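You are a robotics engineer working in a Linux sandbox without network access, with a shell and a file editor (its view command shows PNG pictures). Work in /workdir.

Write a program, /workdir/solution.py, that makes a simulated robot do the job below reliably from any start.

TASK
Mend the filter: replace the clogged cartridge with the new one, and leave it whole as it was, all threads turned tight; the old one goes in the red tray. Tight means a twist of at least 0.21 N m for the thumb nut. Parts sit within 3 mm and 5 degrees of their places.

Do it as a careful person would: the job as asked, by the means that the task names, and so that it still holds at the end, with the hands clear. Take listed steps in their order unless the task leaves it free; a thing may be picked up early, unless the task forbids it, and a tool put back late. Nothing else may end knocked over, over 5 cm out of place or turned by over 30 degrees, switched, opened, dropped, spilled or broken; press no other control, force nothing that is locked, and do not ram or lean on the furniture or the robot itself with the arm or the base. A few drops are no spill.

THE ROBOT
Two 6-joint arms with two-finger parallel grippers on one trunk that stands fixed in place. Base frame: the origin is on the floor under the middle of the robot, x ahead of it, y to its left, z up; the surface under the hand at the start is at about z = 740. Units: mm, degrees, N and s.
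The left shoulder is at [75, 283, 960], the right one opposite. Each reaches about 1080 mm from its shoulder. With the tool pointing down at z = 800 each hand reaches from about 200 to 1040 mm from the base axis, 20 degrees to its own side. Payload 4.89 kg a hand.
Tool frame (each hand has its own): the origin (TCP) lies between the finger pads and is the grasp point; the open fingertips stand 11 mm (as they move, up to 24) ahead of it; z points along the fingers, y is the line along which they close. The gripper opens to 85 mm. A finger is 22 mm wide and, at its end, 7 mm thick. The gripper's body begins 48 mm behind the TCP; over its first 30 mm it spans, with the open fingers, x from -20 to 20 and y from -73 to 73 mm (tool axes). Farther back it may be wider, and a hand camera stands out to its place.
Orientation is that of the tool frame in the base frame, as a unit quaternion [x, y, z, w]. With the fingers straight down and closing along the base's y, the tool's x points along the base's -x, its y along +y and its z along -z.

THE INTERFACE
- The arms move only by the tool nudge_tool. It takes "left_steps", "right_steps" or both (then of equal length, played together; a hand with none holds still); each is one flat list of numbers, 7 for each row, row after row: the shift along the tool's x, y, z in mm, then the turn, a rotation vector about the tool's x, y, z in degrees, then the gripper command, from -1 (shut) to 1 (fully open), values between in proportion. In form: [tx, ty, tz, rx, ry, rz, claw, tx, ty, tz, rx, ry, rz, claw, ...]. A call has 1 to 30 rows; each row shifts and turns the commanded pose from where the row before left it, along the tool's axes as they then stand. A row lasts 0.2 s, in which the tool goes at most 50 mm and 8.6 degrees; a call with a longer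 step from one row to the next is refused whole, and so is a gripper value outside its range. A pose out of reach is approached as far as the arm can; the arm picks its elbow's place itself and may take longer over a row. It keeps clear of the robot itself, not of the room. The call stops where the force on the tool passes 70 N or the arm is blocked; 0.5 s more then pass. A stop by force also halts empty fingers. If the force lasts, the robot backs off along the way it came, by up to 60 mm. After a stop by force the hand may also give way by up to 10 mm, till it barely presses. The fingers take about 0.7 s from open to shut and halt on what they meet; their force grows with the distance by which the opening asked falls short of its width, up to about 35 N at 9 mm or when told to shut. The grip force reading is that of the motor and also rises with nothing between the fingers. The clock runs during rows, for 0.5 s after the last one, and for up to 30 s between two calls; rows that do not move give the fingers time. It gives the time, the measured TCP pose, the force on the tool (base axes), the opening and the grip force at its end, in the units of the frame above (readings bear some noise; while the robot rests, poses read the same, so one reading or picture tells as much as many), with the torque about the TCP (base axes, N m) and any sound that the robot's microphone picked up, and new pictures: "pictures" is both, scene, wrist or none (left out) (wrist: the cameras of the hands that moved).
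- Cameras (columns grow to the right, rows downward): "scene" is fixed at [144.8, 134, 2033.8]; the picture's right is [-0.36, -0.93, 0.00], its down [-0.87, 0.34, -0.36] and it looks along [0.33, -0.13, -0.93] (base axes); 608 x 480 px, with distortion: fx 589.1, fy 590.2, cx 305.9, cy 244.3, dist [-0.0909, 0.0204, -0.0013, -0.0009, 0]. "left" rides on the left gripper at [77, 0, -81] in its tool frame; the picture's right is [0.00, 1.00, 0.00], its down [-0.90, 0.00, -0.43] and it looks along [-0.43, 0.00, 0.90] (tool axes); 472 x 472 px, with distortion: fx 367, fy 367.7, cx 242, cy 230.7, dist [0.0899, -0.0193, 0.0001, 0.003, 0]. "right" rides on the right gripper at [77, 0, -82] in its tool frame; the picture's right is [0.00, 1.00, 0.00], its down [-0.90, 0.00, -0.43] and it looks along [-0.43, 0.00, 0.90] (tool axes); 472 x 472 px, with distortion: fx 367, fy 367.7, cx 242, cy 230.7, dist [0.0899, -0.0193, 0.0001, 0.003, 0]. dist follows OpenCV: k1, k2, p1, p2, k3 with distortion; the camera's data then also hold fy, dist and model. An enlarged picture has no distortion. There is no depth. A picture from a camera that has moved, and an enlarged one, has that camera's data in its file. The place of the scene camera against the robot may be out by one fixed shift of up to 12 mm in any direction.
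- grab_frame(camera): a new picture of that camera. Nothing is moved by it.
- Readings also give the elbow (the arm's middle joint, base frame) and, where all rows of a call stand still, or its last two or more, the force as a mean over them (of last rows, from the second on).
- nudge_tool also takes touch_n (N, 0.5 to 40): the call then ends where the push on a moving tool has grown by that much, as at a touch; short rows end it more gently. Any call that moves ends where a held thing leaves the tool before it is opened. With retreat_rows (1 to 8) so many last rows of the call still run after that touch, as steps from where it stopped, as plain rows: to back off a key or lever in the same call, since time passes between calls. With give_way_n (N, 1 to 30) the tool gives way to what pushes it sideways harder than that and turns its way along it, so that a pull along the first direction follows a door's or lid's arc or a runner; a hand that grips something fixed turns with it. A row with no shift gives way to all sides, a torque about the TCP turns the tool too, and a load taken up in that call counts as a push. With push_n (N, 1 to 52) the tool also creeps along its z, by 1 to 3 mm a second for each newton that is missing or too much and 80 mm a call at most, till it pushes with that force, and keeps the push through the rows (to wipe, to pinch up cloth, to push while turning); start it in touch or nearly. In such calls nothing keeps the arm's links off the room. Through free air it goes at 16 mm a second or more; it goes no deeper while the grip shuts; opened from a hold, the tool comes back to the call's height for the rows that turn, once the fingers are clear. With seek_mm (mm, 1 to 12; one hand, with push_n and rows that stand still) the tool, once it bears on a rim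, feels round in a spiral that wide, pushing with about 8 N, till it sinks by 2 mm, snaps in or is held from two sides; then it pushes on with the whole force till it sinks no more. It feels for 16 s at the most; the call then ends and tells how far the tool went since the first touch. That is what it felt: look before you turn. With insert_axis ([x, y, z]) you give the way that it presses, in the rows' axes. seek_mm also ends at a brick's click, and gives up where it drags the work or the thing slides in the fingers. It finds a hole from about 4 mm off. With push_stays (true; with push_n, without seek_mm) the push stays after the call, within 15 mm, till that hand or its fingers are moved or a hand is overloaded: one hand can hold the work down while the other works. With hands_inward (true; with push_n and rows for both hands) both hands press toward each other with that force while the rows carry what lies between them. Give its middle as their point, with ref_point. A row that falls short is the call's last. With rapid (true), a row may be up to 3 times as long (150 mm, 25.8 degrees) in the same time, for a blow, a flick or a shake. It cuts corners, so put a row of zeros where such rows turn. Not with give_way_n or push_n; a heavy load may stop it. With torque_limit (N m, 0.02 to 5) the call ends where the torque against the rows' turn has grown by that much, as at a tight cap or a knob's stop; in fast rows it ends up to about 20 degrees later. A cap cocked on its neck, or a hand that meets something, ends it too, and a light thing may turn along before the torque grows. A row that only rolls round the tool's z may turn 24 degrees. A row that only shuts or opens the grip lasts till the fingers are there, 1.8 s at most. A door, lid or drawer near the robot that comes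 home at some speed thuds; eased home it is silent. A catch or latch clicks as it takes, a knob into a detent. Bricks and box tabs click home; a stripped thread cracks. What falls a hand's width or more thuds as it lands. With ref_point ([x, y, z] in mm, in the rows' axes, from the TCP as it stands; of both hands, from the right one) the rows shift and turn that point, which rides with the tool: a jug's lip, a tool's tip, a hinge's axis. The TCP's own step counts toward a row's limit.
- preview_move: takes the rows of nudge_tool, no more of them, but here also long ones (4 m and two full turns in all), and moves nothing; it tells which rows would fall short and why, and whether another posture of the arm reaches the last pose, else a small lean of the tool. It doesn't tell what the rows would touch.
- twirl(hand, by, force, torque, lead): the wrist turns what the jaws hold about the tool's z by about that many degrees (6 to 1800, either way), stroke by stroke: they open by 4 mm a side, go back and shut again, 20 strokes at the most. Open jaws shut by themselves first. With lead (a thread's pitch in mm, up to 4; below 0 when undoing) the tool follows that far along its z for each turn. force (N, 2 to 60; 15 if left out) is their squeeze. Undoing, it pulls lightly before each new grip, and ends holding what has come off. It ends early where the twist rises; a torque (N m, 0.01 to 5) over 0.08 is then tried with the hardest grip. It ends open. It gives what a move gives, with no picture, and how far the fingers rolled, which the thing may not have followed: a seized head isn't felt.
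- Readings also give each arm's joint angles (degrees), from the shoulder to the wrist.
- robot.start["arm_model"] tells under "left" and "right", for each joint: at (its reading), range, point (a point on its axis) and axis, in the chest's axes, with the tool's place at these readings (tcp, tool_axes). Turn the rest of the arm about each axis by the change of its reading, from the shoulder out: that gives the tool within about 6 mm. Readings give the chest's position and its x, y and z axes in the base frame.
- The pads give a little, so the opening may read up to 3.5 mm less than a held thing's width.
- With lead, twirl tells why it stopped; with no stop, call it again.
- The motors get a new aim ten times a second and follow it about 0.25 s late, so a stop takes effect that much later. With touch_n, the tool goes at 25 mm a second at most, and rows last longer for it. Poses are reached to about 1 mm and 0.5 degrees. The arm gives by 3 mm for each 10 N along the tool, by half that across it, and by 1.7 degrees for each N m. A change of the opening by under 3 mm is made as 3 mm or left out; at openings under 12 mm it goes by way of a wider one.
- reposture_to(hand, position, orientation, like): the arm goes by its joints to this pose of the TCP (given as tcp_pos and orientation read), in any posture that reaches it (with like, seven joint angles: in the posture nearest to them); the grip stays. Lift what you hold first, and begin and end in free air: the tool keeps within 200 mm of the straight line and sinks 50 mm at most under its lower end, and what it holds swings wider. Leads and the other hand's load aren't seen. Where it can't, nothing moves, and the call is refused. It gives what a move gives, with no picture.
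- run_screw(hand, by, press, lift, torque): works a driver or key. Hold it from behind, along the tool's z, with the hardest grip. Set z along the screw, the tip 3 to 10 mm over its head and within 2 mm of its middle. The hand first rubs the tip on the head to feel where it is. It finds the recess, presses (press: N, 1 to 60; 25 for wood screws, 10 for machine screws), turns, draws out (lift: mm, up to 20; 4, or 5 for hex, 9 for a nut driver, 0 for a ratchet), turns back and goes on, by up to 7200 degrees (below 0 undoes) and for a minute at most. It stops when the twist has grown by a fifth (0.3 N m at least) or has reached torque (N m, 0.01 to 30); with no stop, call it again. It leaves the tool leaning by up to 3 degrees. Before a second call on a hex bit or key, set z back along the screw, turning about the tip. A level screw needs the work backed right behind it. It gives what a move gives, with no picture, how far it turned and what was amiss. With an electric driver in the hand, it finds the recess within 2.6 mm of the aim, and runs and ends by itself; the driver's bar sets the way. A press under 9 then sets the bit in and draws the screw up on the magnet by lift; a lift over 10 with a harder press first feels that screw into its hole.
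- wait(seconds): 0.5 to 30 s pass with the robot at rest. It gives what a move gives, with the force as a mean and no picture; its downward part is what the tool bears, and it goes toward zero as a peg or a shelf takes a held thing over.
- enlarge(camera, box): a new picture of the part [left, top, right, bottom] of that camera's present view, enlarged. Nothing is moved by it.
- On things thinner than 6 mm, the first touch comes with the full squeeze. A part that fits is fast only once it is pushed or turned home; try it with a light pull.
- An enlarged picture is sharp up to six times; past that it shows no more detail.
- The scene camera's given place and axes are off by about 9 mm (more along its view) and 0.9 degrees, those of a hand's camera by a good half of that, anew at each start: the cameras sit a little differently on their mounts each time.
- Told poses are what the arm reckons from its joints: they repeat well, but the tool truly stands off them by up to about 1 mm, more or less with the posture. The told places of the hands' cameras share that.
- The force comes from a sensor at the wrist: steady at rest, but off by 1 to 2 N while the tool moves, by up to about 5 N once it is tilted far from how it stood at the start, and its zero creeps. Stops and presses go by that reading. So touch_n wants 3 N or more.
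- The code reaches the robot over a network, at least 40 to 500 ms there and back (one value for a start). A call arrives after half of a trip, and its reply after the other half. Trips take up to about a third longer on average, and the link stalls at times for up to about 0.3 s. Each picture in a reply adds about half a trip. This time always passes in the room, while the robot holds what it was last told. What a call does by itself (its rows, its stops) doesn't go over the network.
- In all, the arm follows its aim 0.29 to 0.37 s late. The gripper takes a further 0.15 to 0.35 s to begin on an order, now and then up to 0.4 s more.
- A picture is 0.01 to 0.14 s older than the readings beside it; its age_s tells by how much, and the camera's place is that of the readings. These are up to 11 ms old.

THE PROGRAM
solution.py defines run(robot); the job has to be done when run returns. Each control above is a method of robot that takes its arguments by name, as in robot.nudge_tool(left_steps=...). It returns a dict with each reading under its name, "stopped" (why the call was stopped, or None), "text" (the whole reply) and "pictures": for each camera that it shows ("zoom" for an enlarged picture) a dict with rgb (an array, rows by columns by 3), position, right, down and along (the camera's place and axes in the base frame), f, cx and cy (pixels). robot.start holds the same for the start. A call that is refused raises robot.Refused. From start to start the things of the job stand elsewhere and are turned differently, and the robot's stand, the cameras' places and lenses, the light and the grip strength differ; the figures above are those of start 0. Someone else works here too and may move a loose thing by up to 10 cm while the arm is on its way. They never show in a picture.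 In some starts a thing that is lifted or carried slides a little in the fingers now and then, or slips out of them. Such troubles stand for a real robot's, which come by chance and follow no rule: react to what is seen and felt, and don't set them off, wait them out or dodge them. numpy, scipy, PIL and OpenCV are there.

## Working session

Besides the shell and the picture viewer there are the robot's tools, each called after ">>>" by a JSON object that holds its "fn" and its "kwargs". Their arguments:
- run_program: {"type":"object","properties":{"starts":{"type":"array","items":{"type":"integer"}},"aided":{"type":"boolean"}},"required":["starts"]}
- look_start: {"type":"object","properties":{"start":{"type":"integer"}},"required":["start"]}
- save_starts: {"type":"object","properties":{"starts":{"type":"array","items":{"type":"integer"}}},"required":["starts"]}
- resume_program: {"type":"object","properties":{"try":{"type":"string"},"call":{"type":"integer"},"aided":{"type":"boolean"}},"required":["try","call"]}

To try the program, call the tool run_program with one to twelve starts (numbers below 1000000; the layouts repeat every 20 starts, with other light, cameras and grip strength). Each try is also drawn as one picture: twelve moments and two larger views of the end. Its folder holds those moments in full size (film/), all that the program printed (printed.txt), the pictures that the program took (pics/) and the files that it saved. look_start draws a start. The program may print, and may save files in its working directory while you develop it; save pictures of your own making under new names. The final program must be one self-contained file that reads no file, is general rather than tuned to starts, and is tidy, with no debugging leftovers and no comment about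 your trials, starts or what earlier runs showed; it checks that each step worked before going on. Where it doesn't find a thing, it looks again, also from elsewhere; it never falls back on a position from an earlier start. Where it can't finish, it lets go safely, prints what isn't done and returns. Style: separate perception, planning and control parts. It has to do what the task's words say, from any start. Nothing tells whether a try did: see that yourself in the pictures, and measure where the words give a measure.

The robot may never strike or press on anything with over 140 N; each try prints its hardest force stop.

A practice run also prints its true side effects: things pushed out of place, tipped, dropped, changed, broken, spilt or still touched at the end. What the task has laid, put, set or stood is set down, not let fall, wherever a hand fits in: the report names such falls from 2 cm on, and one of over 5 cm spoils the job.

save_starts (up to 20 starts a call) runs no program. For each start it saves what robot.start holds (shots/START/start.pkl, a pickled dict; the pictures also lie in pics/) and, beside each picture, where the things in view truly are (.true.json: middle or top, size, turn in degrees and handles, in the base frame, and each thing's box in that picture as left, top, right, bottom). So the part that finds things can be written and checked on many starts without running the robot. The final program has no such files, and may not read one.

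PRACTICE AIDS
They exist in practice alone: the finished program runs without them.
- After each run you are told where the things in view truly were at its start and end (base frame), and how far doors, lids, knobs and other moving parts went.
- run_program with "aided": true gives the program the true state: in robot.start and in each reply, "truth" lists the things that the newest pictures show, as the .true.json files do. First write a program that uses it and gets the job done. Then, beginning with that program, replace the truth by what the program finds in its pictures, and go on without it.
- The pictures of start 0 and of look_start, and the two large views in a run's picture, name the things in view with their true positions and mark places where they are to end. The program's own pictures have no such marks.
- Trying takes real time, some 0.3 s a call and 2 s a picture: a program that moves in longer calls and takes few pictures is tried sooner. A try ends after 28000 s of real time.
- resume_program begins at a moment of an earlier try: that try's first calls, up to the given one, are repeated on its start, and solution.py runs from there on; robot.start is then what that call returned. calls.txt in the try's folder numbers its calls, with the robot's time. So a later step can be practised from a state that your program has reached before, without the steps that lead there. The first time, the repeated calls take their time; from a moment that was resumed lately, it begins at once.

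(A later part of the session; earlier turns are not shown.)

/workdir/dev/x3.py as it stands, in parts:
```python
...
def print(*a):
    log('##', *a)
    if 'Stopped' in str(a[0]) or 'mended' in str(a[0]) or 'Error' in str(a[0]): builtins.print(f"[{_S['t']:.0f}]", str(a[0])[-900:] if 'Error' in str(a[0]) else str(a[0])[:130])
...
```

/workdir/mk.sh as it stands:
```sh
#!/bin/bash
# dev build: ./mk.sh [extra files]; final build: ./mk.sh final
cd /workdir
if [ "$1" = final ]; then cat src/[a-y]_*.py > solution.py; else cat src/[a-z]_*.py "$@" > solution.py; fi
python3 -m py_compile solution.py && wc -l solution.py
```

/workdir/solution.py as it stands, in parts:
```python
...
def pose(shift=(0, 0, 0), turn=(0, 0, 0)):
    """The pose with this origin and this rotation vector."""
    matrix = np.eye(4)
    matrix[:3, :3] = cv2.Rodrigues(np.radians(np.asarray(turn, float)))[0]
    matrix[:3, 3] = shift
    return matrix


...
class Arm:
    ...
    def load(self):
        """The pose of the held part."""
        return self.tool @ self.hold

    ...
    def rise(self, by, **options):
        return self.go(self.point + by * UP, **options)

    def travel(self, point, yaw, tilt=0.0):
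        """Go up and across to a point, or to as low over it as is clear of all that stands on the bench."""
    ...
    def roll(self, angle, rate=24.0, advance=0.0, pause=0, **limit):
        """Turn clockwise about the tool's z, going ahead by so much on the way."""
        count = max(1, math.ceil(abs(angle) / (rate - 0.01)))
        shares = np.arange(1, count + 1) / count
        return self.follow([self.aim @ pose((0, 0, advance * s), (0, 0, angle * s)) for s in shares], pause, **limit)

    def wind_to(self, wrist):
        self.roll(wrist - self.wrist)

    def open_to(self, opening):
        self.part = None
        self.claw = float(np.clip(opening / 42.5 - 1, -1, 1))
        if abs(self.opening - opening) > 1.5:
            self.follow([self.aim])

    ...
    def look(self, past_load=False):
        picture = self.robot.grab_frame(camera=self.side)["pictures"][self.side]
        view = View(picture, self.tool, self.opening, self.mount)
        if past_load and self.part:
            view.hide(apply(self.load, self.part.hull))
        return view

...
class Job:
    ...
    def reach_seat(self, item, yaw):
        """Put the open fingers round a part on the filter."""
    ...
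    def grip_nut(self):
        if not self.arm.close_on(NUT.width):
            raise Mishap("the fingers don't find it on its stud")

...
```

>>> {"fn": "run_program", "kwargs": {"starts": [60,61,62,63,64,65,66,67,68,69]}}

```text
start 60: the program ran to its end; ended at 910 s after 529 calls; force stops 0; side effects: none; picture: runs/020_start60/film.png
truly, at the start (base frame, mm): new cartridge middle [568.0, 231.0, 770.0], turned 109.0 degrees; clear sleeve middle [583.0, 50.0, 798.0], turned -90.0 degrees; filter lid middle [583.0, 50.0, 837.0], turned -90.0 degrees; clamp bar middle [583.0, 50.0, 854.0], turned -90.0 degrees; thumb nut middle [583.0, 110.0, 869.0], turned -90.0 degrees; thumb nut middle [583.0, -10.0, 869.0], turned -90.0 degrees; clogged cartridge middle [583.0, 50.0, 792.0], turned -90.0 degrees; red tray top [638.0, -250.0, 744.0], turned 180.0 degrees; red tray middle [638.0, -250.0, 757.0], turned -90.0 degrees
truly, at the end (base frame, mm): new cartridge middle [582.0, 50.0, 792.0], turned 109.0 degrees; clear sleeve middle [583.0, 50.0, 798.0], turned -90.0 degrees; clamp bar middle [584.0, 50.0, 854.0], turned -90.0 degrees; thumb nut middle [583.0, 110.0, 869.0], turned -63.0 degrees; thumb nut middle [583.0, -10.0, 869.0], turned -58.0 degrees; clogged cartridge middle [639.0, -251.0, 774.0], turned 180.0 degrees; red tray top [638.0, -250.0, 744.0], turned 180.0 degrees; red tray middle [638.0, -250.0, 757.0], turned -90.0 degrees
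The filter is mended.

start 61: the program ran to its end; ended at 1085 s after 562 calls; force stops 0; side effects: none; picture: runs/020_start61/film.png
truly, at the start (base frame, mm): new cartridge middle [551.0, 317.0, 770.0], turned 114.0 degrees; clear sleeve middle [483.0, -100.0, 798.0], turned -90.0 degrees; filter lid middle [483.0, -100.0, 837.0], turned -90.0 degrees; clamp bar middle [483.0, -100.0, 854.0], turned -90.0 degrees; thumb nut middle [483.0, -40.0, 869.0], turned -90.0 degrees; thumb nut middle [483.0, -160.0, 869.0], turned -90.0 degrees; clogged cartridge middle [483.0, -100.0, 792.0], turned -90.0 degrees; red tray top [538.0, -400.0, 744.0], turned 180.0 degrees; leaflet middle [723.0, -236.0, 873.0], turned -91.0 degrees; red tray middle [538.0, -400.0, 757.0], turned -90.0 degrees
truly, at the end (base frame, mm): new cartridge middle [483.0, -100.0, 792.0], turned 115.0 degrees; clear sleeve middle [483.0, -99.0, 798.0], turned -86.0 degrees; filter lid middle [484.0, -99.0, 837.0], turned -85.0 degrees; thumb nut middle [483.0, -40.0, 869.0], turned -64.0 degrees; thumb nut middle [483.0, -160.0, 869.0], turned -52.0 degrees; clogged cartridge middle [539.0, -399.0, 774.0], turned -180.0 degrees; red tray top [538.0, -400.0, 744.0], turned 180.0 degrees; red tray middle [538.0, -400.0, 757.0], turned -90.0 degrees; leaflet middle [723.0, -236.0, 873.0], turned -91.0 degrees; plastic plant pot middle [678.0, -700.0, 800.0], turned -90.0 degrees
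The clamp bar: it slipped out of the fingers.
The filter is mended.

start 62: the program ran to its end; ended at 943 s after 533 calls; force stops 0; side effects: none; picture: runs/020_start62/film.png
truly, at the start (base frame, mm): new cartridge middle [639.0, 251.0, 770.0], turned 65.0 degrees; clear sleeve middle [533.0, 100.0, 798.0], turned -90.0 degrees; filter lid middle [533.0, 100.0, 837.0], turned -90.0 degrees; clamp bar middle [533.0, 100.0, 854.0], turned -90.0 degrees; thumb nut middle [533.0, 160.0, 869.0], turned -90.0 degrees; thumb nut middle [533.0, 40.0, 869.0], turned -90.0 degrees; clogged cartridge middle [533.0, 100.0, 792.0], turned -90.0 degrees; red tray top [588.0, -200.0, 744.0], turned 180.0 degrees; red tray middle [588.0, -200.0, 757.0], turned -90.0 degrees
truly, at the end (base frame, mm): new cartridge middle [533.0, 99.0, 792.0], turned 65.0 degrees; clear sleeve middle [533.0, 100.0, 798.0], turned -90.0 degrees; filter lid middle [534.0, 100.0, 837.0], turned -89.0 degrees; clamp bar middle [533.0, 99.0, 854.0], turned -90.0 degrees; thumb nut middle [533.0, 160.0, 869.0], turned -71.0 degrees; thumb nut middle [533.0, 40.0, 869.0], turned -62.0 degrees; clogged cartridge middle [588.0, -199.0, 774.0], turned 180.0 degrees; red tray top [588.0, -200.0, 744.0], turned 180.0 degrees; plastic plant pot middle [728.0, -500.0, 800.0], turned -90.0 degrees; red tray middle [588.0, -200.0, 757.0], turned -90.0 degrees
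The filter is mended.

start 63: the program ran to its end; ended at 1081 s after 539 calls; force stops 0; side effects: none; picture: runs/020_start63/film.png
truly, at the start (base frame, mm): new cartridge middle [533.0, 378.0, 770.0], turned 86.0 degrees; clear sleeve middle [583.0, 0.0, 798.0], turned -90.0 degrees; filter lid middle [583.0, 0.0, 837.0], turned -90.0 degrees; clamp bar middle [583.0, 0.0, 854.0], turned -90.0 degrees; thumb nut middle [583.0, 60.0, 869.0], turned -90.0 degrees; thumb nut middle [583.0, -60.0, 869.0], turned -90.0 degrees; clogged cartridge middle [583.0, 0.0, 792.0], turned -90.0 degrees; red tray top [638.0, -300.0, 744.0], turned 180.0 degrees; red tray middle [638.0, -300.0, 757.0], turned -90.0 degrees
truly, at the end (base frame, mm): new cartridge middle [582.0, 0.0, 792.0], turned 84.0 degrees; clear sleeve middle [584.0, 1.0, 798.0], turned -90.0 degrees; filter lid middle [583.0, 0.0, 837.0], turned -90.0 degrees; clamp bar middle [584.0, -1.0, 854.0], turned -90.0 degrees; thumb nut middle [583.0, 60.0, 869.0], turned -76.0 degrees; thumb nut middle [583.0, -60.0, 869.0], turned -59.0 degrees; clogged cartridge middle [639.0, -299.0, 774.0], turned -179.0 degrees; red tray top [638.0, -300.0, 744.0], turned 180.0 degrees; red tray middle [638.0, -300.0, 757.0], turned -90.0 degrees
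The filter is mended.

start 64: the program ran to its end; ended at 1166 s after 548 calls; force stops 0; side effects: none; picture: runs/020_start64/film.png
truly, at the start (base frame, mm): new cartridge middle [670.0, 314.0, 770.0], turned 57.0 degrees; clear sleeve middle [583.0, 50.0, 798.0], turned -90.0 degrees; filter lid middle [583.0, 50.0, 837.0], turned -90.0 degrees; clamp bar middle [583.0, 50.0, 854.0], turned -90.0 degrees; thumb nut middle [583.0, 110.0, 869.0], turned -90.0 degrees; thumb nut middle [583.0, -10.0, 869.0], turned -90.0 degrees; clogged cartridge middle [583.0, 50.0, 792.0], turned -90.0 degrees; red tray top [638.0, -250.0, 744.0], turned 180.0 degrees; red tray middle [638.0, -250.0, 757.0], turned -90.0 degrees; leaflet middle [836.0, 189.0, 873.0], turned -89.0 degrees
truly, at the end (base frame, mm): new cartridge middle [582.0, 50.0, 792.0], turned -3.0 degrees; clear sleeve middle [583.0, 50.0, 798.0], turned -89.0 degrees; filter lid middle [583.0, 51.0, 837.0], turned -90.0 degrees; clamp bar middle [583.0, 50.0, 854.0], turned -91.0 degrees; thumb nut middle [583.0, 110.0, 869.0], turned -63.0 degrees; thumb nut middle [583.0, -10.0, 869.0], turned -119.0 degrees; clogged cartridge middle [639.0, -249.0, 774.0], turned -180.0 degrees; red tray top [638.0, -250.0, 744.0], turned 180.0 degrees; red tray middle [638.0, -250.0, 757.0], turned -90.0 degrees
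The thumb nut: the fingers missed it.
The filter is mended.

start 65: the program ran to its end; ended at 911 s after 539 calls; force stops 0; side effects: none; picture: runs/020_start65/film.png
truly, at the start (base frame, mm): new cartridge middle [380.0, 93.0, 770.0], turned 57.0 degrees; clear sleeve middle [483.0, -50.0, 798.0], turned -90.0 degrees; filter lid middle [483.0, -50.0, 837.0], turned -90.0 degrees; clamp bar middle [483.0, -50.0, 854.0], turned -90.0 degrees; thumb nut middle [483.0, 10.0, 869.0], turned -90.0 degrees; thumb nut middle [483.0, -110.0, 869.0], turned -90.0 degrees; clogged cartridge middle [483.0, -50.0, 792.0], turned -90.0 degrees; red tray top [538.0, -350.0, 744.0], turned -180.0 degrees; red tray middle [538.0, -350.0, 757.0], turned -90.0 degrees; plastic plant pot middle [678.0, -650.0, 800.0], turned -90.0 degrees
truly, at the end (base frame, mm): new cartridge middle [483.0, -50.0, 792.0], turned 57.0 degrees; clear sleeve middle [483.0, -50.0, 798.0], turned -85.0 degrees; filter lid middle [483.0, -49.0, 837.0], turned -83.0 degrees; clamp bar middle [484.0, -50.0, 854.0], turned -90.0 degrees; thumb nut middle [483.0, 10.0, 869.0], turned -65.0 degrees; thumb nut middle [483.0, -110.0, 869.0], turned -58.0 degrees; clogged cartridge middle [538.0, -349.0, 774.0], turned -179.0 degrees; red tray top [538.0, -350.0, 744.0], turned 180.0 degrees; red tray middle [538.0, -350.0, 757.0], turned -90.0 degrees; plastic plant pot middle [678.0, -650.0, 800.0], turned -90.0 degrees
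The filter is mended.

start 66: the program ran to its end; ended at 1035 s after 550 calls; force stops 0; side effects: none; picture: runs/020_start66/film.png
truly, at the start (base frame, mm): new cartridge middle [655.0, 319.0, 770.0], turned 29.0 degrees; clear sleeve middle [633.0, 100.0, 798.0], turned -90.0 degrees; filter lid middle [633.0, 100.0, 837.0], turned -90.0 degrees; clamp bar middle [633.0, 100.0, 854.0], turned -90.0 degrees; thumb nut middle [633.0, 160.0, 869.0], turned -90.0 degrees; thumb nut middle [633.0, 40.0, 869.0], turned -90.0 degrees; clogged cartridge middle [633.0, 100.0, 792.0], turned -90.0 degrees; red tray top [688.0, -200.0, 744.0], turned -180.0 degrees
truly, at the end (base frame, mm): new cartridge middle [632.0, 100.0, 792.0], turned 29.0 degrees; clear sleeve middle [633.0, 100.0, 798.0], turned -91.0 degrees; filter lid middle [633.0, 102.0, 837.0], turned -91.0 degrees; clamp bar middle [633.0, 100.0, 854.0], turned -90.0 degrees; thumb nut middle [633.0, 160.0, 869.0], turned -63.0 degrees; thumb nut middle [633.0, 40.0, 869.0], turned -56.0 degrees; clogged cartridge middle [689.0, -200.0, 774.0], turned -175.0 degrees; red tray top [688.0, -200.0, 744.0], turned 180.0 degrees
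The filter is mended.

start 67: the program ran to its end; ended at 945 s after 531 calls; force stops 0; side effects: none; picture: runs/020_start67/film.png
truly, at the start (base frame, mm): new cartridge middle [421.0, 134.0, 770.0], turned 43.0 degrees; clear sleeve middle [483.0, -50.0, 798.0], turned -90.0 degrees; filter lid middle [483.0, -50.0, 837.0], turned -90.0 degrees; clamp bar middle [483.0, -50.0, 854.0], turned -90.0 degrees; thumb nut middle [483.0, 10.0, 869.0], turned -90.0 degrees; thumb nut middle [483.0, -110.0, 869.0], turned -90.0 degrees; clogged cartridge middle [483.0, -50.0, 792.0], turned -90.0 degrees; red tray top [538.0, -350.0, 744.0], turned -180.0 degrees; red tray middle [538.0, -350.0, 757.0], turned -90.0 degrees; leaflet middle [885.0, -93.0, 873.0], turned -73.0 degrees
truly, at the end (base frame, mm): new cartridge middle [483.0, -50.0, 792.0], turned 43.0 degrees; clear sleeve middle [484.0, -50.0, 798.0], turned -91.0 degrees; filter lid middle [484.0, -50.0, 837.0], turned -90.0 degrees; clamp bar middle [483.0, -50.0, 854.0], turned -91.0 degrees; thumb nut middle [483.0, 10.0, 869.0], turned -64.0 degrees; thumb nut middle [483.0, -110.0, 869.0], turned -50.0 degrees; clogged cartridge middle [539.0, -348.0, 774.0], turned -179.0 degrees; red tray top [538.0, -350.0, 744.0], turned -180.0 degrees; red tray middle [538.0, -350.0, 757.0], turned -90.0 degrees; plastic plant pot middle [678.0, -650.0, 800.0], turned -90.0 degrees
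The filter is mended.

start 68: the program ran to its end; ended at 1003 s after 543 calls; force stops 0; side effects: none; picture: runs/020_start68/film.png
truly, at the start (base frame, mm): new cartridge middle [491.0, 420.0, 770.0], turned 82.0 degrees; clear sleeve middle [583.0, 50.0, 798.0], turned -90.0 degrees; filter lid middle [583.0, 50.0, 837.0], turned -90.0 degrees; clamp bar middle [583.0, 50.0, 854.0], turned -90.0 degrees; thumb nut middle [583.0, 110.0, 869.0], turned -90.0 degrees; thumb nut middle [583.0, -10.0, 869.0], turned -90.0 degrees; clogged cartridge middle [583.0, 50.0, 792.0], turned -90.0 degrees; red tray top [638.0, -250.0, 744.0], turned 180.0 degrees; red tray middle [638.0, -250.0, 757.0], turned -90.0 degrees
truly, at the end (base frame, mm): new cartridge middle [582.0, 50.0, 792.0], turned 82.0 degrees; clear sleeve middle [583.0, 50.0, 798.0], turned -90.0 degrees; filter lid middle [584.0, 51.0, 837.0], turned -90.0 degrees; clamp bar middle [583.0, 50.0, 854.0], turned -90.0 degrees; thumb nut middle [583.0, 110.0, 869.0], turned -65.0 degrees; thumb nut middle [583.0, -10.0, 869.0], turned -59.0 degrees; clogged cartridge middle [640.0, -252.0, 774.0], turned 180.0 degrees; red tray top [638.0, -250.0, 744.0], turned 180.0 degrees; red tray middle [638.0, -250.0, 757.0], turned -90.0 degrees
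The filter is mended.

start 69: the program ran to its end; ended at 961 s after 535 calls; force stops 0; side effects: none; picture: runs/020_start69/film.png
truly, at the start (base frame, mm): new cartridge middle [509.0, 242.0, 770.0], turned 56.0 degrees; clear sleeve middle [583.0, 0.0, 798.0], turned -90.0 degrees; filter lid middle [583.0, 0.0, 837.0], turned -90.0 degrees; clamp bar middle [583.0, 0.0, 854.0], turned -90.0 degrees; thumb nut middle [583.0, 60.0, 869.0], turned -90.0 degrees; thumb nut middle [583.0, -60.0, 869.0], turned -90.0 degrees; clogged cartridge middle [583.0, 0.0, 792.0], turned -90.0 degrees; red tray top [638.0, -300.0, 744.0], turned 180.0 degrees; red tray middle [638.0, -300.0, 757.0], turned -90.0 degrees
truly, at the end (base frame, mm): new cartridge middle [583.0, -1.0, 792.0], turned 55.0 degrees; clear sleeve middle [584.0, 0.0, 798.0], turned -95.0 degrees; filter lid middle [584.0, 1.0, 837.0], turned -90.0 degrees; clamp bar middle [583.0, 0.0, 854.0], turned -90.0 degrees; thumb nut middle [583.0, 60.0, 869.0], turned -66.0 degrees; thumb nut middle [583.0, -60.0, 869.0], turned -54.0 degrees; clogged cartridge middle [641.0, -301.0, 774.0], turned -179.0 degrees; red tray top [638.0, -300.0, 744.0], turned 180.0 degrees; red tray middle [638.0, -300.0, 757.0], turned -90.0 degrees
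The filter is mended.
```

View /workdir/runs/020_start61/film.png

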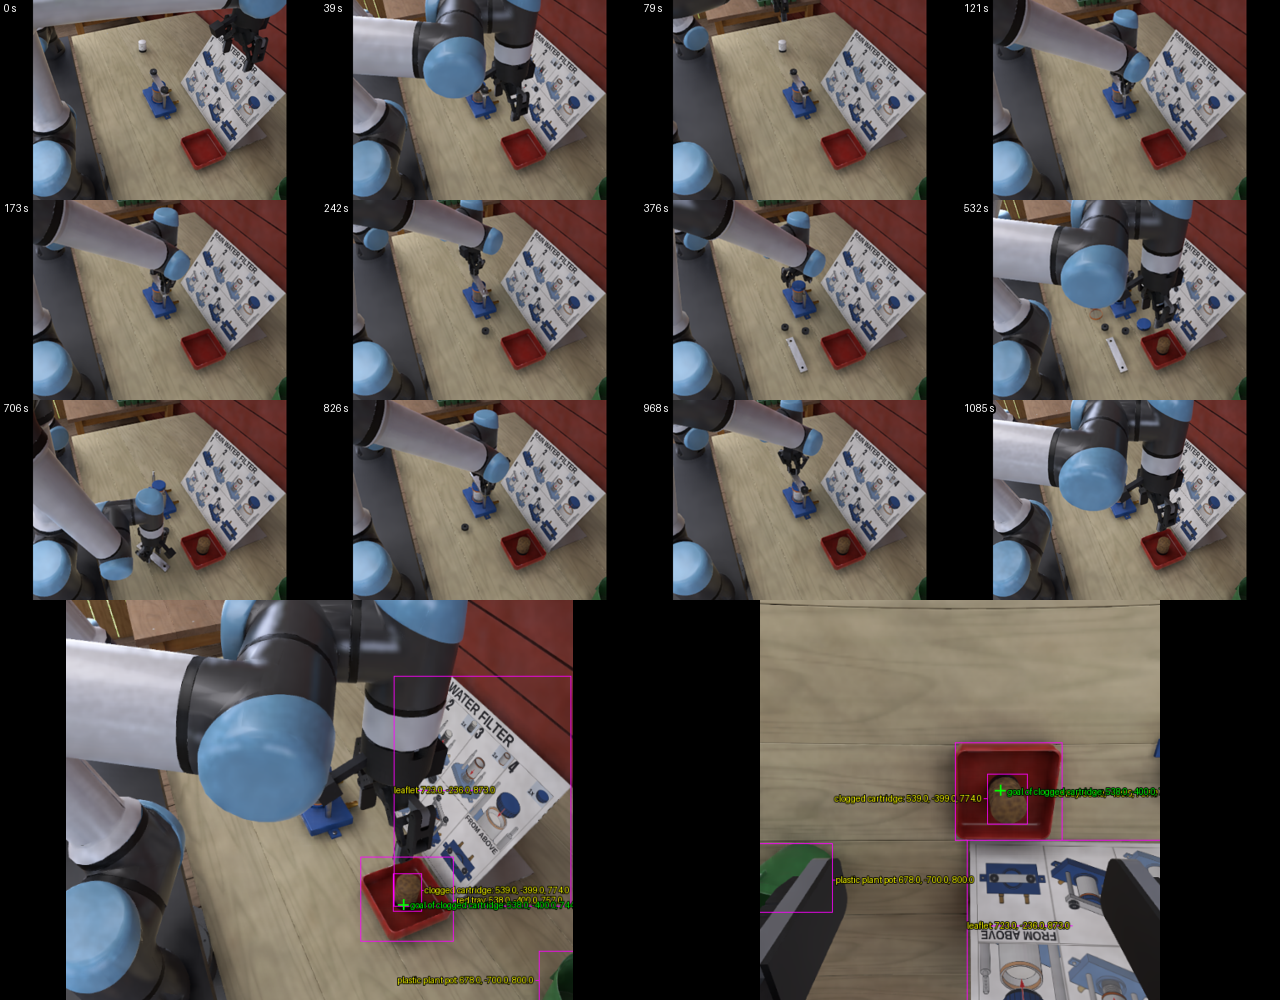

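```bash
cd /workdir; for s in 60 61 64; do echo == $s; cat runs/020_start$s/printed.txt; ls runs/020_start$s runs/020_start$s/film | tr '\n' ' '; ls runs/020_start$s/pics | tail -4; done; head -5 runs/020_start64/calls.txt
```

```text
== 60
The filter is mended.
runs/020_start60: calls.txt film film.png pics printed.txt solution.py  runs/020_start60/film: 00_0s.png 01_36s.png 02_77s.png 03_114s.png 04_160s.png 05_226s.png 06_284s.png 07_394s.png 08_544s.png 09_672s.png 10_786s.png 11_910s.png 581_right.json
581_right.png
583_right.json
583_right.png
== 61
The clamp bar: it slipped out of the fingers.
The filter is mended.
runs/020_start61: calls.txt film film.png pics printed.txt solution.py  runs/020_start61/film: 00_0s.png 01_39s.png 02_79s.png 03_121s.png 04_173s.png 05_242s.png 06_376s.png 07_532s.png 08_706s.png 09_826s.png 10_968s.png 11_1085s.png 616_right.json
616_right.png
618_right.json
618_right.png
== 64
The thumb nut: the fingers missed it.
The filter is mended.
runs/020_start64: calls.txt film film.png pics printed.txt solution.py  runs/020_start64/film: 00_0s.png 01_42s.png 02_84s.png 03_139s.png 04_198s.png 05_280s.png 06_389s.png 07_536s.png 08_698s.png 09_863s.png 10_1013s.png 11_1166s.png 603_right.json
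603_right.png
605_right.json
605_right.png
1 2.3 s nudge_tool
2 2.7 s preview_move
3 5.1 s nudge_tool
4 5.5 s grab_frame
5 7.7 s nudge_tool
```

```bash
cd /workdir; cat > dev/last.py <<'EOF'
import sys,glob,cv2,numpy as np
tiles=[]
for d in sorted(glob.glob(f'/workdir/runs/{sys.argv[1]}_*')):
    f=sorted(glob.glob(d+'/pics/*_right.png'),key=lambda p:int(p.split('/')[-1].split('_')[0]))[-1]
    im=cv2.imread(f)[90:410,80:400].copy(); cv2.putText(im,d.split('_')[-1],(5,20),0,0.7,(0,255,255),2); tiles.append(im)
while len(tiles)%4: tiles.append(np.zeros_like(tiles[0]))
cv2.imwrite('/workdir/v.png',np.vstack([np.hstack(tiles[i:i+4]) for i in range(0,len(tiles),4)]))
EOF
python3 dev/last.py 020
```

```text
(no output)
```

View /workdir/v.png

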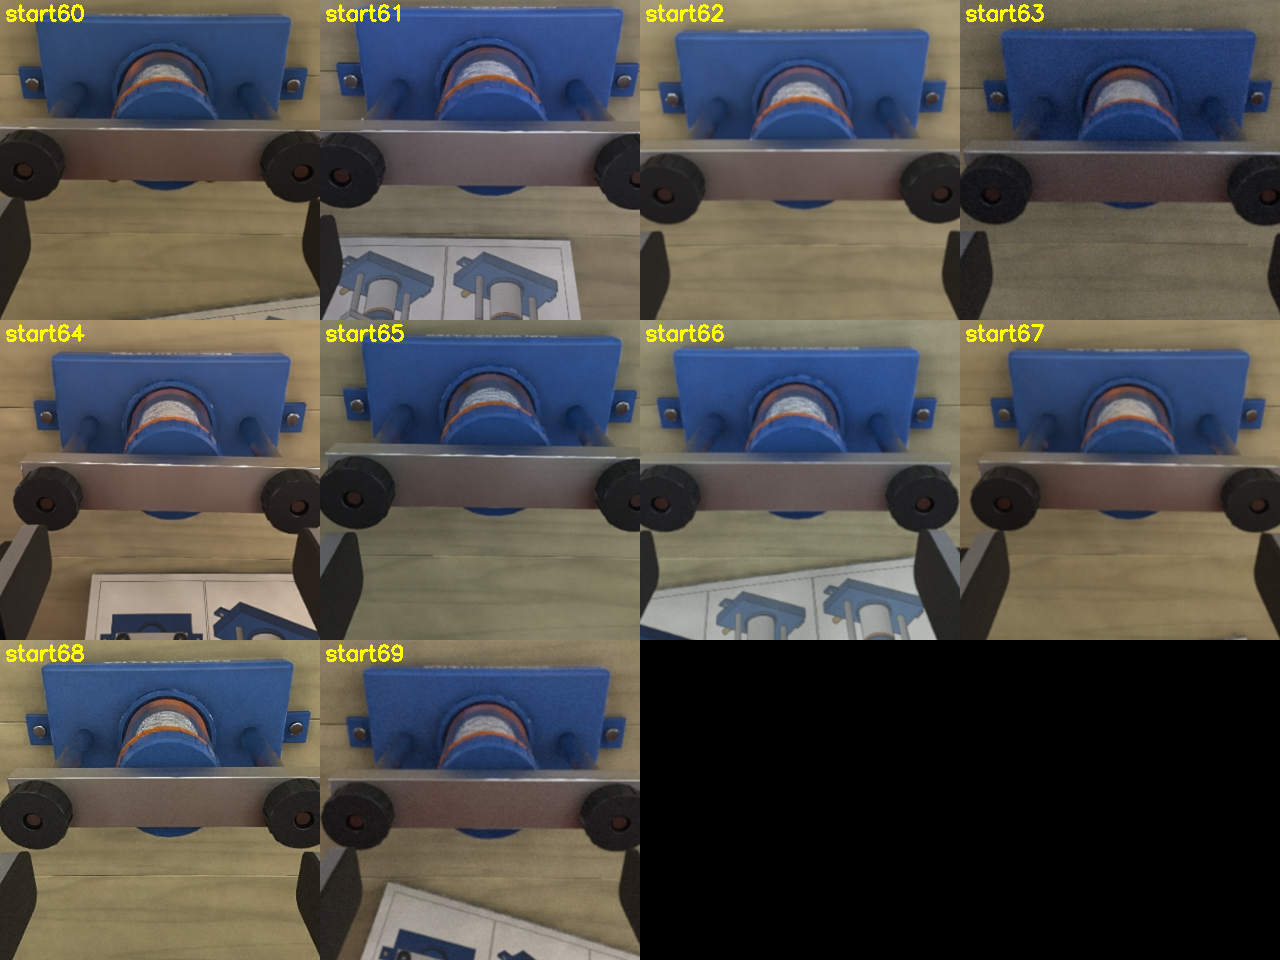

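>>> {"fn": "run_program", "kwargs": {"starts": [70,71,72,73,74,75,76,77,78,79]}}

```text
start 70: the program ran to its end; ended at 962 s after 549 calls; force stops 0; side effects: none; picture: runs/021_start70/film.png
truly, at the start (base frame, mm): new cartridge middle [568.0, 137.0, 770.0], turned 79.0 degrees; clear sleeve middle [533.0, -50.0, 798.0], turned -90.0 degrees; filter lid middle [533.0, -50.0, 837.0], turned -90.0 degrees; clamp bar middle [533.0, -50.0, 854.0], turned -90.0 degrees; thumb nut middle [533.0, 10.0, 869.0], turned -90.0 degrees; thumb nut middle [533.0, -110.0, 869.0], turned -90.0 degrees; clogged cartridge middle [533.0, -50.0, 792.0], turned -90.0 degrees; red tray top [588.0, -350.0, 744.0], turned -180.0 degrees; red tray middle [588.0, -350.0, 757.0], turned -90.0 degrees
truly, at the end (base frame, mm): new cartridge middle [533.0, -51.0, 792.0], turned 79.0 degrees; clear sleeve middle [533.0, -51.0, 798.0], turned -90.0 degrees; filter lid middle [533.0, -50.0, 837.0], turned -90.0 degrees; clamp bar middle [533.0, -50.0, 854.0], turned -90.0 degrees; thumb nut middle [533.0, 10.0, 869.0], turned -65.0 degrees; thumb nut middle [533.0, -110.0, 869.0], turned -43.0 degrees; clogged cartridge middle [586.0, -349.0, 774.0], turned -179.0 degrees; red tray top [588.0, -350.0, 744.0], turned -180.0 degrees; red tray middle [588.0, -350.0, 757.0], turned -90.0 degrees
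The lid: it slipped out of the fingers.
The filter is mended.

start 71: the program ran to its end; ended at 1078 s after 549 calls; force stops 0; side effects: none; picture: runs/021_start71/film.png
truly, at the start (base frame, mm): new cartridge middle [738.0, 215.0, 770.0], turned 38.0 degrees; clear sleeve middle [583.0, 100.0, 798.0], turned -90.0 degrees; filter lid middle [583.0, 100.0, 837.0], turned -90.0 degrees; clamp bar middle [583.0, 100.0, 854.0], turned -90.0 degrees; thumb nut middle [583.0, 160.0, 869.0], turned -90.0 degrees; thumb nut middle [583.0, 40.0, 869.0], turned -90.0 degrees; clogged cartridge middle [583.0, 100.0, 792.0], turned -90.0 degrees; red tray top [638.0, -200.0, 744.0], turned 180.0 degrees; red tray middle [638.0, -200.0, 757.0], turned -90.0 degrees
truly, at the end (base frame, mm): new cartridge middle [584.0, 100.0, 792.0], turned 38.0 degrees; clear sleeve middle [583.0, 100.0, 798.0], turned -91.0 degrees; filter lid middle [584.0, 101.0, 837.0], turned -90.0 degrees; clamp bar middle [583.0, 100.0, 854.0], turned -90.0 degrees; thumb nut middle [583.0, 160.0, 869.0], turned -68.0 degrees; thumb nut middle [583.0, 40.0, 869.0], turned -56.0 degrees; clogged cartridge middle [641.0, -200.0, 774.0], turned 179.0 degrees; red tray top [638.0, -200.0, 744.0], turned 180.0 degrees; red tray middle [638.0, -200.0, 757.0], turned -90.0 degrees
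The thumb nut: the fingers missed it.
The filter is mended.

start 72: the program ran to its end; ended at 1071 s after 532 calls; force stops 0; side effects: none; picture: runs/021_start72/film.png
truly, at the start (base frame, mm): new cartridge middle [669.0, 85.0, 770.0], turned 134.0 degrees; clear sleeve middle [533.0, 0.0, 798.0], turned -90.0 degrees; filter lid middle [533.0, 0.0, 837.0], turned -90.0 degrees; clamp bar middle [533.0, 0.0, 854.0], turned -90.0 degrees; thumb nut middle [533.0, 60.0, 869.0], turned -90.0 degrees; thumb nut middle [533.0, -60.0, 869.0], turned -90.0 degrees; clogged cartridge middle [533.0, 0.0, 792.0], turned -90.0 degrees; red tray top [588.0, -300.0, 744.0], turned 180.0 degrees; red tray middle [588.0, -300.0, 757.0], turned -90.0 degrees; plastic plant pot middle [728.0, -600.0, 800.0], turned -90.0 degrees
truly, at the end (base frame, mm): new cartridge middle [533.0, -1.0, 792.0], turned 135.0 degrees; clear sleeve middle [532.0, 1.0, 798.0], turned -90.0 degrees; filter lid middle [532.0, 0.0, 837.0], turned -90.0 degrees; clamp bar middle [532.0, 0.0, 854.0], turned -90.0 degrees; thumb nut middle [533.0, 60.0, 869.0], turned -65.0 degrees; thumb nut middle [533.0, -60.0, 869.0], turned -60.0 degrees; clogged cartridge middle [587.0, -301.0, 774.0], turned -179.0 degrees; red tray top [588.0, -300.0, 744.0], turned 180.0 degrees; red tray middle [588.0, -300.0, 757.0], turned -90.0 degrees; plastic plant pot middle [728.0, -600.0, 800.0], turned -90.0 degrees
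The filter is mended.

start 73: the program ran to its end; ended at 964 s after 532 calls; force stops 0; side effects: none; picture: runs/021_start73/film.png
truly, at the start (base frame, mm): new cartridge middle [718.0, 218.0, 770.0], turned 57.0 degrees; clear sleeve middle [583.0, 50.0, 798.0], turned -90.0 degrees; filter lid middle [583.0, 50.0, 837.0], turned -90.0 degrees; clamp bar middle [583.0, 50.0, 854.0], turned -90.0 degrees; thumb nut middle [583.0, 110.0, 869.0], turned -90.0 degrees; thumb nut middle [583.0, -10.0, 869.0], turned -90.0 degrees; clogged cartridge middle [583.0, 50.0, 792.0], turned -90.0 degrees; red tray top [638.0, -250.0, 744.0], turned 180.0 degrees; red tray middle [638.0, -250.0, 757.0], turned -90.0 degrees
truly, at the end (base frame, mm): new cartridge middle [583.0, 50.0, 792.0], turned 57.0 degrees; clear sleeve middle [583.0, 50.0, 798.0], turned -83.0 degrees; filter lid middle [582.0, 50.0, 837.0], turned -90.0 degrees; clamp bar middle [583.0, 50.0, 854.0], turned -90.0 degrees; thumb nut middle [583.0, 110.0, 869.0], turned -64.0 degrees; thumb nut middle [583.0, -10.0, 869.0], turned -61.0 degrees; clogged cartridge middle [636.0, -250.0, 774.0], turned -180.0 degrees; red tray top [638.0, -250.0, 744.0], turned 180.0 degrees; red tray middle [638.0, -250.0, 757.0], turned -90.0 degrees
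The filter is mended.

start 74: the program ran to its end; ended at 1043 s after 524 calls; force stops 0; side effects: none; picture: runs/021_start74/film.png
truly, at the start (base frame, mm): new cartridge middle [620.0, 244.0, 770.0], turned -16.0 degrees; clear sleeve middle [483.0, -50.0, 798.0], turned -90.0 degrees; filter lid middle [483.0, -50.0, 837.0], turned -90.0 degrees; clamp bar middle [483.0, -50.0, 854.0], turned -90.0 degrees; thumb nut middle [483.0, 10.0, 869.0], turned -90.0 degrees; thumb nut middle [483.0, -110.0, 869.0], turned -90.0 degrees; clogged cartridge middle [483.0, -50.0, 792.0], turned -90.0 degrees; red tray top [538.0, -350.0, 744.0], turned 180.0 degrees; red tray middle [538.0, -350.0, 757.0], turned -90.0 degrees
truly, at the end (base frame, mm): new cartridge middle [484.0, -50.0, 792.0], turned -16.0 degrees; clear sleeve middle [483.0, -49.0, 798.0], turned -90.0 degrees; filter lid middle [484.0, -49.0, 837.0], turned -90.0 degrees; clamp bar middle [484.0, -49.0, 854.0], turned -90.0 degrees; thumb nut middle [483.0, 10.0, 869.0], turned -63.0 degrees; thumb nut middle [483.0, -110.0, 869.0], turned -56.0 degrees; clogged cartridge middle [537.0, -350.0, 774.0], turned 180.0 degrees; red tray top [538.0, -350.0, 744.0], turned 180.0 degrees; red tray middle [538.0, -350.0, 757.0], turned -90.0 degrees; plastic plant pot middle [678.0, -650.0, 800.0], turned -90.0 degrees
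The filter is mended.

start 75: the program ran to its end; ended at 1105 s after 538 calls; force stops 0; side effects: none; picture: runs/021_start75/film.png
truly, at the start (base frame, mm): new cartridge middle [460.0, 26.0, 770.0], turned 2.0 degrees; clear sleeve middle [583.0, 0.0, 798.0], turned -90.0 degrees; filter lid middle [583.0, 0.0, 837.0], turned -90.0 degrees; clamp bar middle [583.0, 0.0, 854.0], turned -90.0 degrees; thumb nut middle [583.0, 60.0, 869.0], turned -90.0 degrees; thumb nut middle [583.0, -60.0, 869.0], turned -90.0 degrees; clogged cartridge middle [583.0, 0.0, 792.0], turned -90.0 degrees; red tray top [638.0, -300.0, 744.0], turned 180.0 degrees; red tray middle [638.0, -300.0, 757.0], turned -90.0 degrees
truly, at the end (base frame, mm): new cartridge middle [584.0, 0.0, 792.0], turned 2.0 degrees; clear sleeve middle [584.0, 0.0, 798.0], turned -90.0 degrees; filter lid middle [583.0, 0.0, 837.0], turned -91.0 degrees; clamp bar middle [583.0, -1.0, 854.0], turned -90.0 degrees; thumb nut middle [583.0, 60.0, 869.0], turned -65.0 degrees; thumb nut middle [583.0, -60.0, 869.0], turned -58.0 degrees; clogged cartridge middle [639.0, -301.0, 774.0], turned 180.0 degrees; red tray top [638.0, -300.0, 744.0], turned 180.0 degrees; red tray middle [638.0, -300.0, 757.0], turned -90.0 degrees
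The filter is mended.

start 76: the program ran to its end; ended at 962 s after 534 calls; force stops 0; side effects: none; picture: runs/021_start76/film.png
truly, at the start (base frame, mm): new cartridge middle [508.0, 173.0, 770.0], turned 100.0 degrees; clear sleeve middle [533.0, 0.0, 798.0], turned -90.0 degrees; filter lid middle [533.0, 0.0, 837.0], turned -90.0 degrees; clamp bar middle [533.0, 0.0, 854.0], turned -90.0 degrees; thumb nut middle [533.0, 60.0, 869.0], turned -90.0 degrees; thumb nut middle [533.0, -60.0, 869.0], turned -90.0 degrees; clogged cartridge middle [533.0, 0.0, 792.0], turned -90.0 degrees; red tray top [588.0, -300.0, 744.0], turned 180.0 degrees; red tray middle [588.0, -300.0, 757.0], turned -90.0 degrees; plastic plant pot middle [728.0, -600.0, 800.0], turned -90.0 degrees; leaflet middle [882.0, -80.0, 873.0], turned -79.0 degrees
truly, at the end (base frame, mm): new cartridge middle [532.0, 0.0, 792.0], turned 100.0 degrees; clear sleeve middle [533.0, 1.0, 798.0], turned -93.0 degrees; filter lid middle [532.0, 1.0, 837.0], turned -90.0 degrees; clamp bar middle [532.0, 0.0, 854.0], turned -90.0 degrees; thumb nut middle [533.0, 60.0, 869.0], turned -65.0 degrees; thumb nut middle [533.0, -60.0, 869.0], turned -60.0 degrees; clogged cartridge middle [587.0, -300.0, 774.0], turned -180.0 degrees; red tray top [588.0, -300.0, 744.0], turned 180.0 degrees; red tray middle [588.0, -300.0, 757.0], turned -90.0 degrees; plastic plant pot middle [728.0, -600.0, 800.0], turned -90.0 degrees
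The filter is mended.

start 77: the program ran to its end; ended at 914 s after 550 calls; force stops 0; side effects: none; picture: runs/021_start77/film.png
truly, at the start (base frame, mm): new cartridge middle [629.0, 275.0, 770.0], turned -87.0 degrees; clear sleeve middle [583.0, -100.0, 798.0], turned -90.0 degrees; filter lid middle [583.0, -100.0, 837.0], turned -90.0 degrees; clamp bar middle [583.0, -100.0, 854.0], turned -90.0 degrees; thumb nut middle [583.0, -40.0, 869.0], turned -90.0 degrees; thumb nut middle [583.0, -160.0, 869.0], turned -90.0 degrees; clogged cartridge middle [583.0, -100.0, 792.0], turned -90.0 degrees; red tray top [638.0, -400.0, 744.0], turned 180.0 degrees; red tray middle [638.0, -400.0, 757.0], turned -90.0 degrees
truly, at the end (base frame, mm): new cartridge middle [584.0, -100.0, 792.0], turned -86.0 degrees; clear sleeve middle [583.0, -100.0, 798.0], turned -90.0 degrees; filter lid middle [583.0, -100.0, 837.0], turned -99.0 degrees; clamp bar middle [583.0, -100.0, 854.0], turned -90.0 degrees; thumb nut middle [583.0, -40.0, 869.0], turned -61.0 degrees; thumb nut middle [583.0, -160.0, 869.0], turned -42.0 degrees; clogged cartridge middle [639.0, -402.0, 774.0], turned 180.0 degrees; red tray top [638.0, -400.0, 744.0], turned 180.0 degrees; red tray middle [638.0, -400.0, 757.0], turned -90.0 degrees
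The lid: it slipped out of the fingers.
The filter is mended.

start 78: the program ran to its end; ended at 1188 s after 540 calls; force stops 0; side effects: none; picture: runs/021_start78/film.png
truly, at the start (base frame, mm): new cartridge middle [449.0, 157.0, 770.0], turned 124.0 degrees; clear sleeve middle [633.0, -100.0, 798.0], turned -90.0 degrees; filter lid middle [633.0, -100.0, 837.0], turned -90.0 degrees; clamp bar middle [633.0, -100.0, 854.0], turned -90.0 degrees; thumb nut middle [633.0, -40.0, 869.0], turned -90.0 degrees; thumb nut middle [633.0, -160.0, 869.0], turned -90.0 degrees; clogged cartridge middle [633.0, -100.0, 792.0], turned -90.0 degrees; red tray top [688.0, -400.0, 744.0], turned -180.0 degrees; red tray middle [688.0, -400.0, 757.0], turned -90.0 degrees
truly, at the end (base frame, mm): new cartridge middle [632.0, -100.0, 792.0], turned 124.0 degrees; clear sleeve middle [633.0, -100.0, 798.0], turned -90.0 degrees; filter lid middle [633.0, -99.0, 837.0], turned -91.0 degrees; clamp bar middle [633.0, -101.0, 854.0], turned -90.0 degrees; thumb nut middle [633.0, -40.0, 869.0], turned -62.0 degrees; thumb nut middle [633.0, -160.0, 869.0], turned -35.0 degrees; clogged cartridge middle [689.0, -400.0, 774.0], turned 175.0 degrees; red tray top [688.0, -400.0, 744.0], turned -180.0 degrees; red tray middle [688.0, -400.0, 757.0], turned -90.0 degrees
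The filter is mended.

start 79: the program ran to its end; ended at 889 s after 523 calls; force stops 0; side effects: none; picture: runs/021_start79/film.png
truly, at the start (base frame, mm): new cartridge middle [598.0, 215.0, 770.0], turned -7.0 degrees; clear sleeve middle [483.0, 0.0, 798.0], turned -90.0 degrees; filter lid middle [483.0, 0.0, 837.0], turned -90.0 degrees; clamp bar middle [483.0, 0.0, 854.0], turned -90.0 degrees; thumb nut middle [483.0, 60.0, 869.0], turned -90.0 degrees; thumb nut middle [483.0, -60.0, 869.0], turned -90.0 degrees; clogged cartridge middle [483.0, 0.0, 792.0], turned -90.0 degrees; red tray top [538.0, -300.0, 744.0], turned 180.0 degrees; red tray middle [538.0, -300.0, 757.0], turned -90.0 degrees; leaflet middle [777.0, -24.0, 873.0], turned -94.0 degrees
truly, at the end (base frame, mm): new cartridge middle [483.0, 0.0, 792.0], turned -7.0 degrees; clear sleeve middle [484.0, 1.0, 798.0], turned -91.0 degrees; filter lid middle [483.0, 0.0, 837.0], turned -91.0 degrees; thumb nut middle [483.0, 60.0, 869.0], turned -61.0 degrees; thumb nut middle [483.0, -60.0, 869.0], turned -58.0 degrees; clogged cartridge middle [537.0, -301.0, 774.0], turned 180.0 degrees; red tray top [538.0, -300.0, 744.0], turned 180.0 degrees; red tray middle [538.0, -300.0, 757.0], turned -90.0 degrees; plastic plant pot middle [678.0, -600.0, 800.0], turned -90.0 degrees
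The filter is mended.
```

```bash
cd /workdir; python3 dev/last.py 021; cp solution.py final_020.py; tail -3 runs/021_start78/calls.txt; tail -3 runs/021_start77/calls.txt; ls shots | head -3
cat > dev/x8.py <<'EOF'

def _run(robot):
    if 'arm_model' not in robot.start:
        robot.start['arm_model'] = pickle.load(open('/workdir/shots/0/start.pkl', 'rb'))['arm_model']
    job = Job(robot); arm = job.right
    def nuts():
        arm.look(); return sorted([t for t in _S['last']['truth'] if t['name'] == 'thumb nut'], key=lambda t: t['centre'][1])
    arm.travel(np.array([580, -100, 1000.]), 0)
    a, b = nuts()
    arm.frame = pose(np.r_[(np.array(a['centre'][:2]) + b['centre'][:2]) / 2 + (0.3, 0), 740], (0, 0, 90))
    for k, nut in enumerate(job.nuts):
        job.reach_seat(nut, 90); arm.wind_to(-100); arm.roll(0, pause=2); idle = arm.twist
        def yaw():
            near = [t['yaw'] for t in nuts() if np.linalg.norm(np.array(t['centre'][:2]) - arm.tool[:2, 3]) < 20]
            return near[0] if near else None
        out = [yaw()]; job.grip_nut()
        for n in range(12):
            out.append((round(arm.twist - idle, 2), yaw())); arm.roll(1.5, pause=2)
        print('nut', k, out); arm.open_to(46); arm.rise(50)
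EOF
./mk.sh dev/x8.py
```

```text
538 1183.8 s nudge_tool
539 1184.3 s grab_frame
540 1187.6 s nudge_tool
548 911.8 s nudge_tool
549 911.9 s grab_frame
550 914.4 s nudge_tool
0
1
10
1551 solution.py
```

View /workdir/v.png

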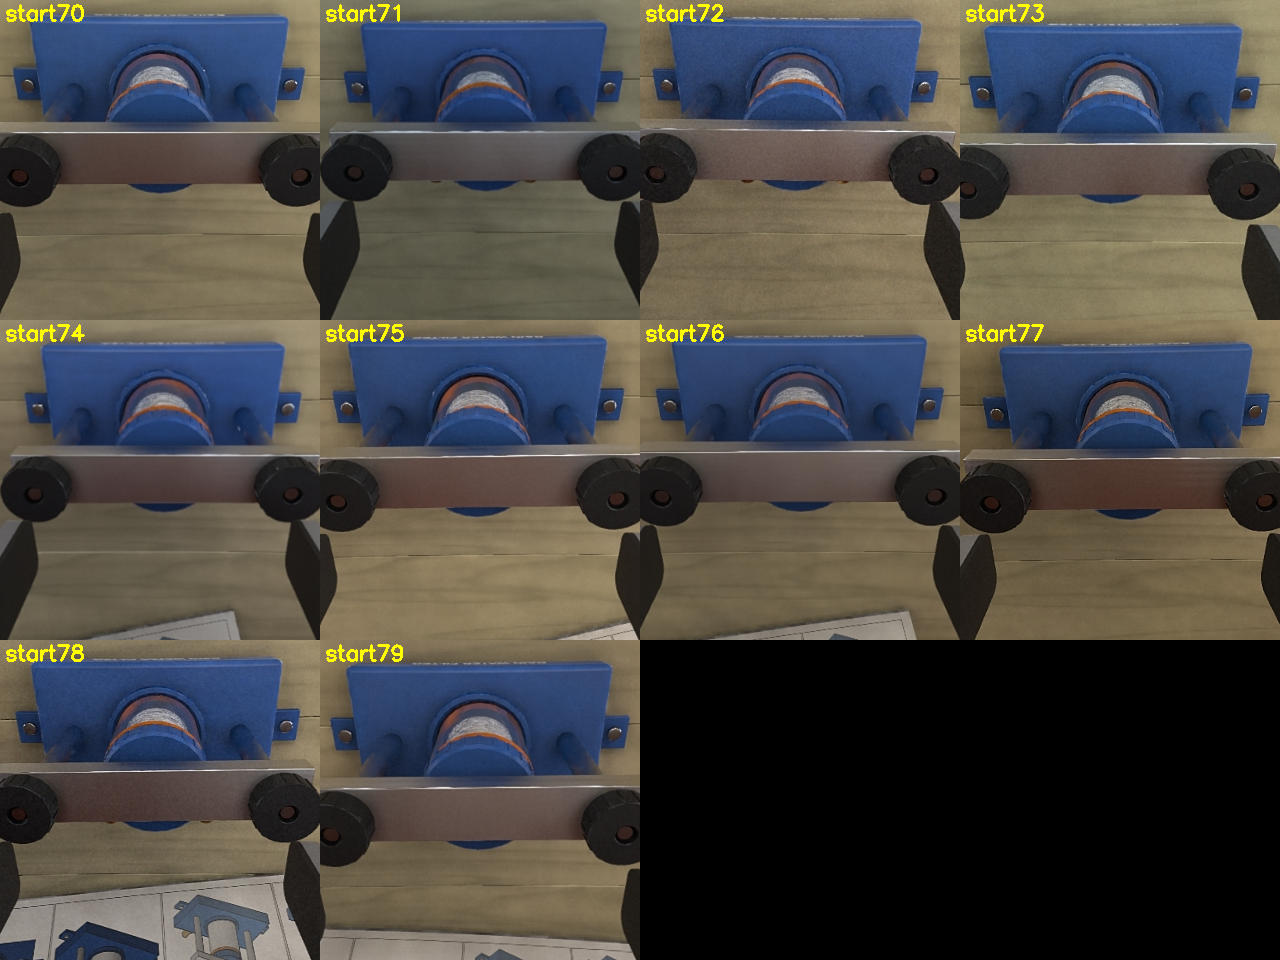

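>>> {"fn": "resume_program", "kwargs": {"try": "021_start78", "call": 540, "aided": true}}

```text
start 78: the program ran to its end; ended at 1292 s after 68 calls; force stops 0; side effects: none; picture: runs/022_start78/film.png
truly, at the start (base frame, mm): new cartridge middle [449.0, 157.0, 770.0], turned 124.0 degrees; clear sleeve middle [633.0, -100.0, 798.0], turned -90.0 degrees; filter lid middle [633.0, -100.0, 837.0], turned -90.0 degrees; clamp bar middle [633.0, -100.0, 854.0], turned -90.0 degrees; thumb nut middle [633.0, -40.0, 869.0], turned -90.0 degrees; thumb nut middle [633.0, -160.0, 869.0], turned -90.0 degrees; clogged cartridge middle [633.0, -100.0, 792.0], turned -90.0 degrees; red tray top [688.0, -400.0, 744.0], turned -180.0 degrees; red tray middle [688.0, -400.0, 757.0], turned -90.0 degrees
truly, at the end (base frame, mm): new cartridge middle [632.0, -100.0, 792.0], turned 124.0 degrees; clear sleeve middle [633.0, -100.0, 798.0], turned -90.0 degrees; filter lid middle [633.0, -99.0, 837.0], turned -91.0 degrees; clamp bar middle [633.0, -101.0, 854.0], turned -90.0 degrees; thumb nut middle [633.0, -40.0, 869.0], turned -64.0 degrees; thumb nut middle [633.0, -160.0, 869.0], turned -40.0 degrees; clogged cartridge middle [689.0, -400.0, 774.0], turned 175.0 degrees; red tray top [688.0, -400.0, 744.0], turned -180.0 degrees; leaflet middle [883.0, -88.0, 873.0], turned -83.0 degrees; red tray middle [688.0, -400.0, 757.0], turned -90.0 degrees
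[1238] nut 0 [-35.0, (-0.04, -35.0), (0.21, -36.0), (0.17, -36.0), (0.08, -36.0), (0.12, -36.0), (0.12, -36.0), (0.06, -36.0), (0.14, -36.0), (0.22, -36.0), (0.22, -36.0), (0.33, -37.0), (0.3, -38.0)]
[1287] nut 1 [-62.0, (0.02, -62.0), (0.31, -62.0), (0.24, -63.0), (0.38, -63.0), (0.33, -63.0), (0.24, -64.0), (0.25, -64.0), (0.19, -64.0), (0.17, -64.0), (0.21, -64.0), (0.1, -64.0), (0.1, -64.0)]
time 1291.5 calls 68
```

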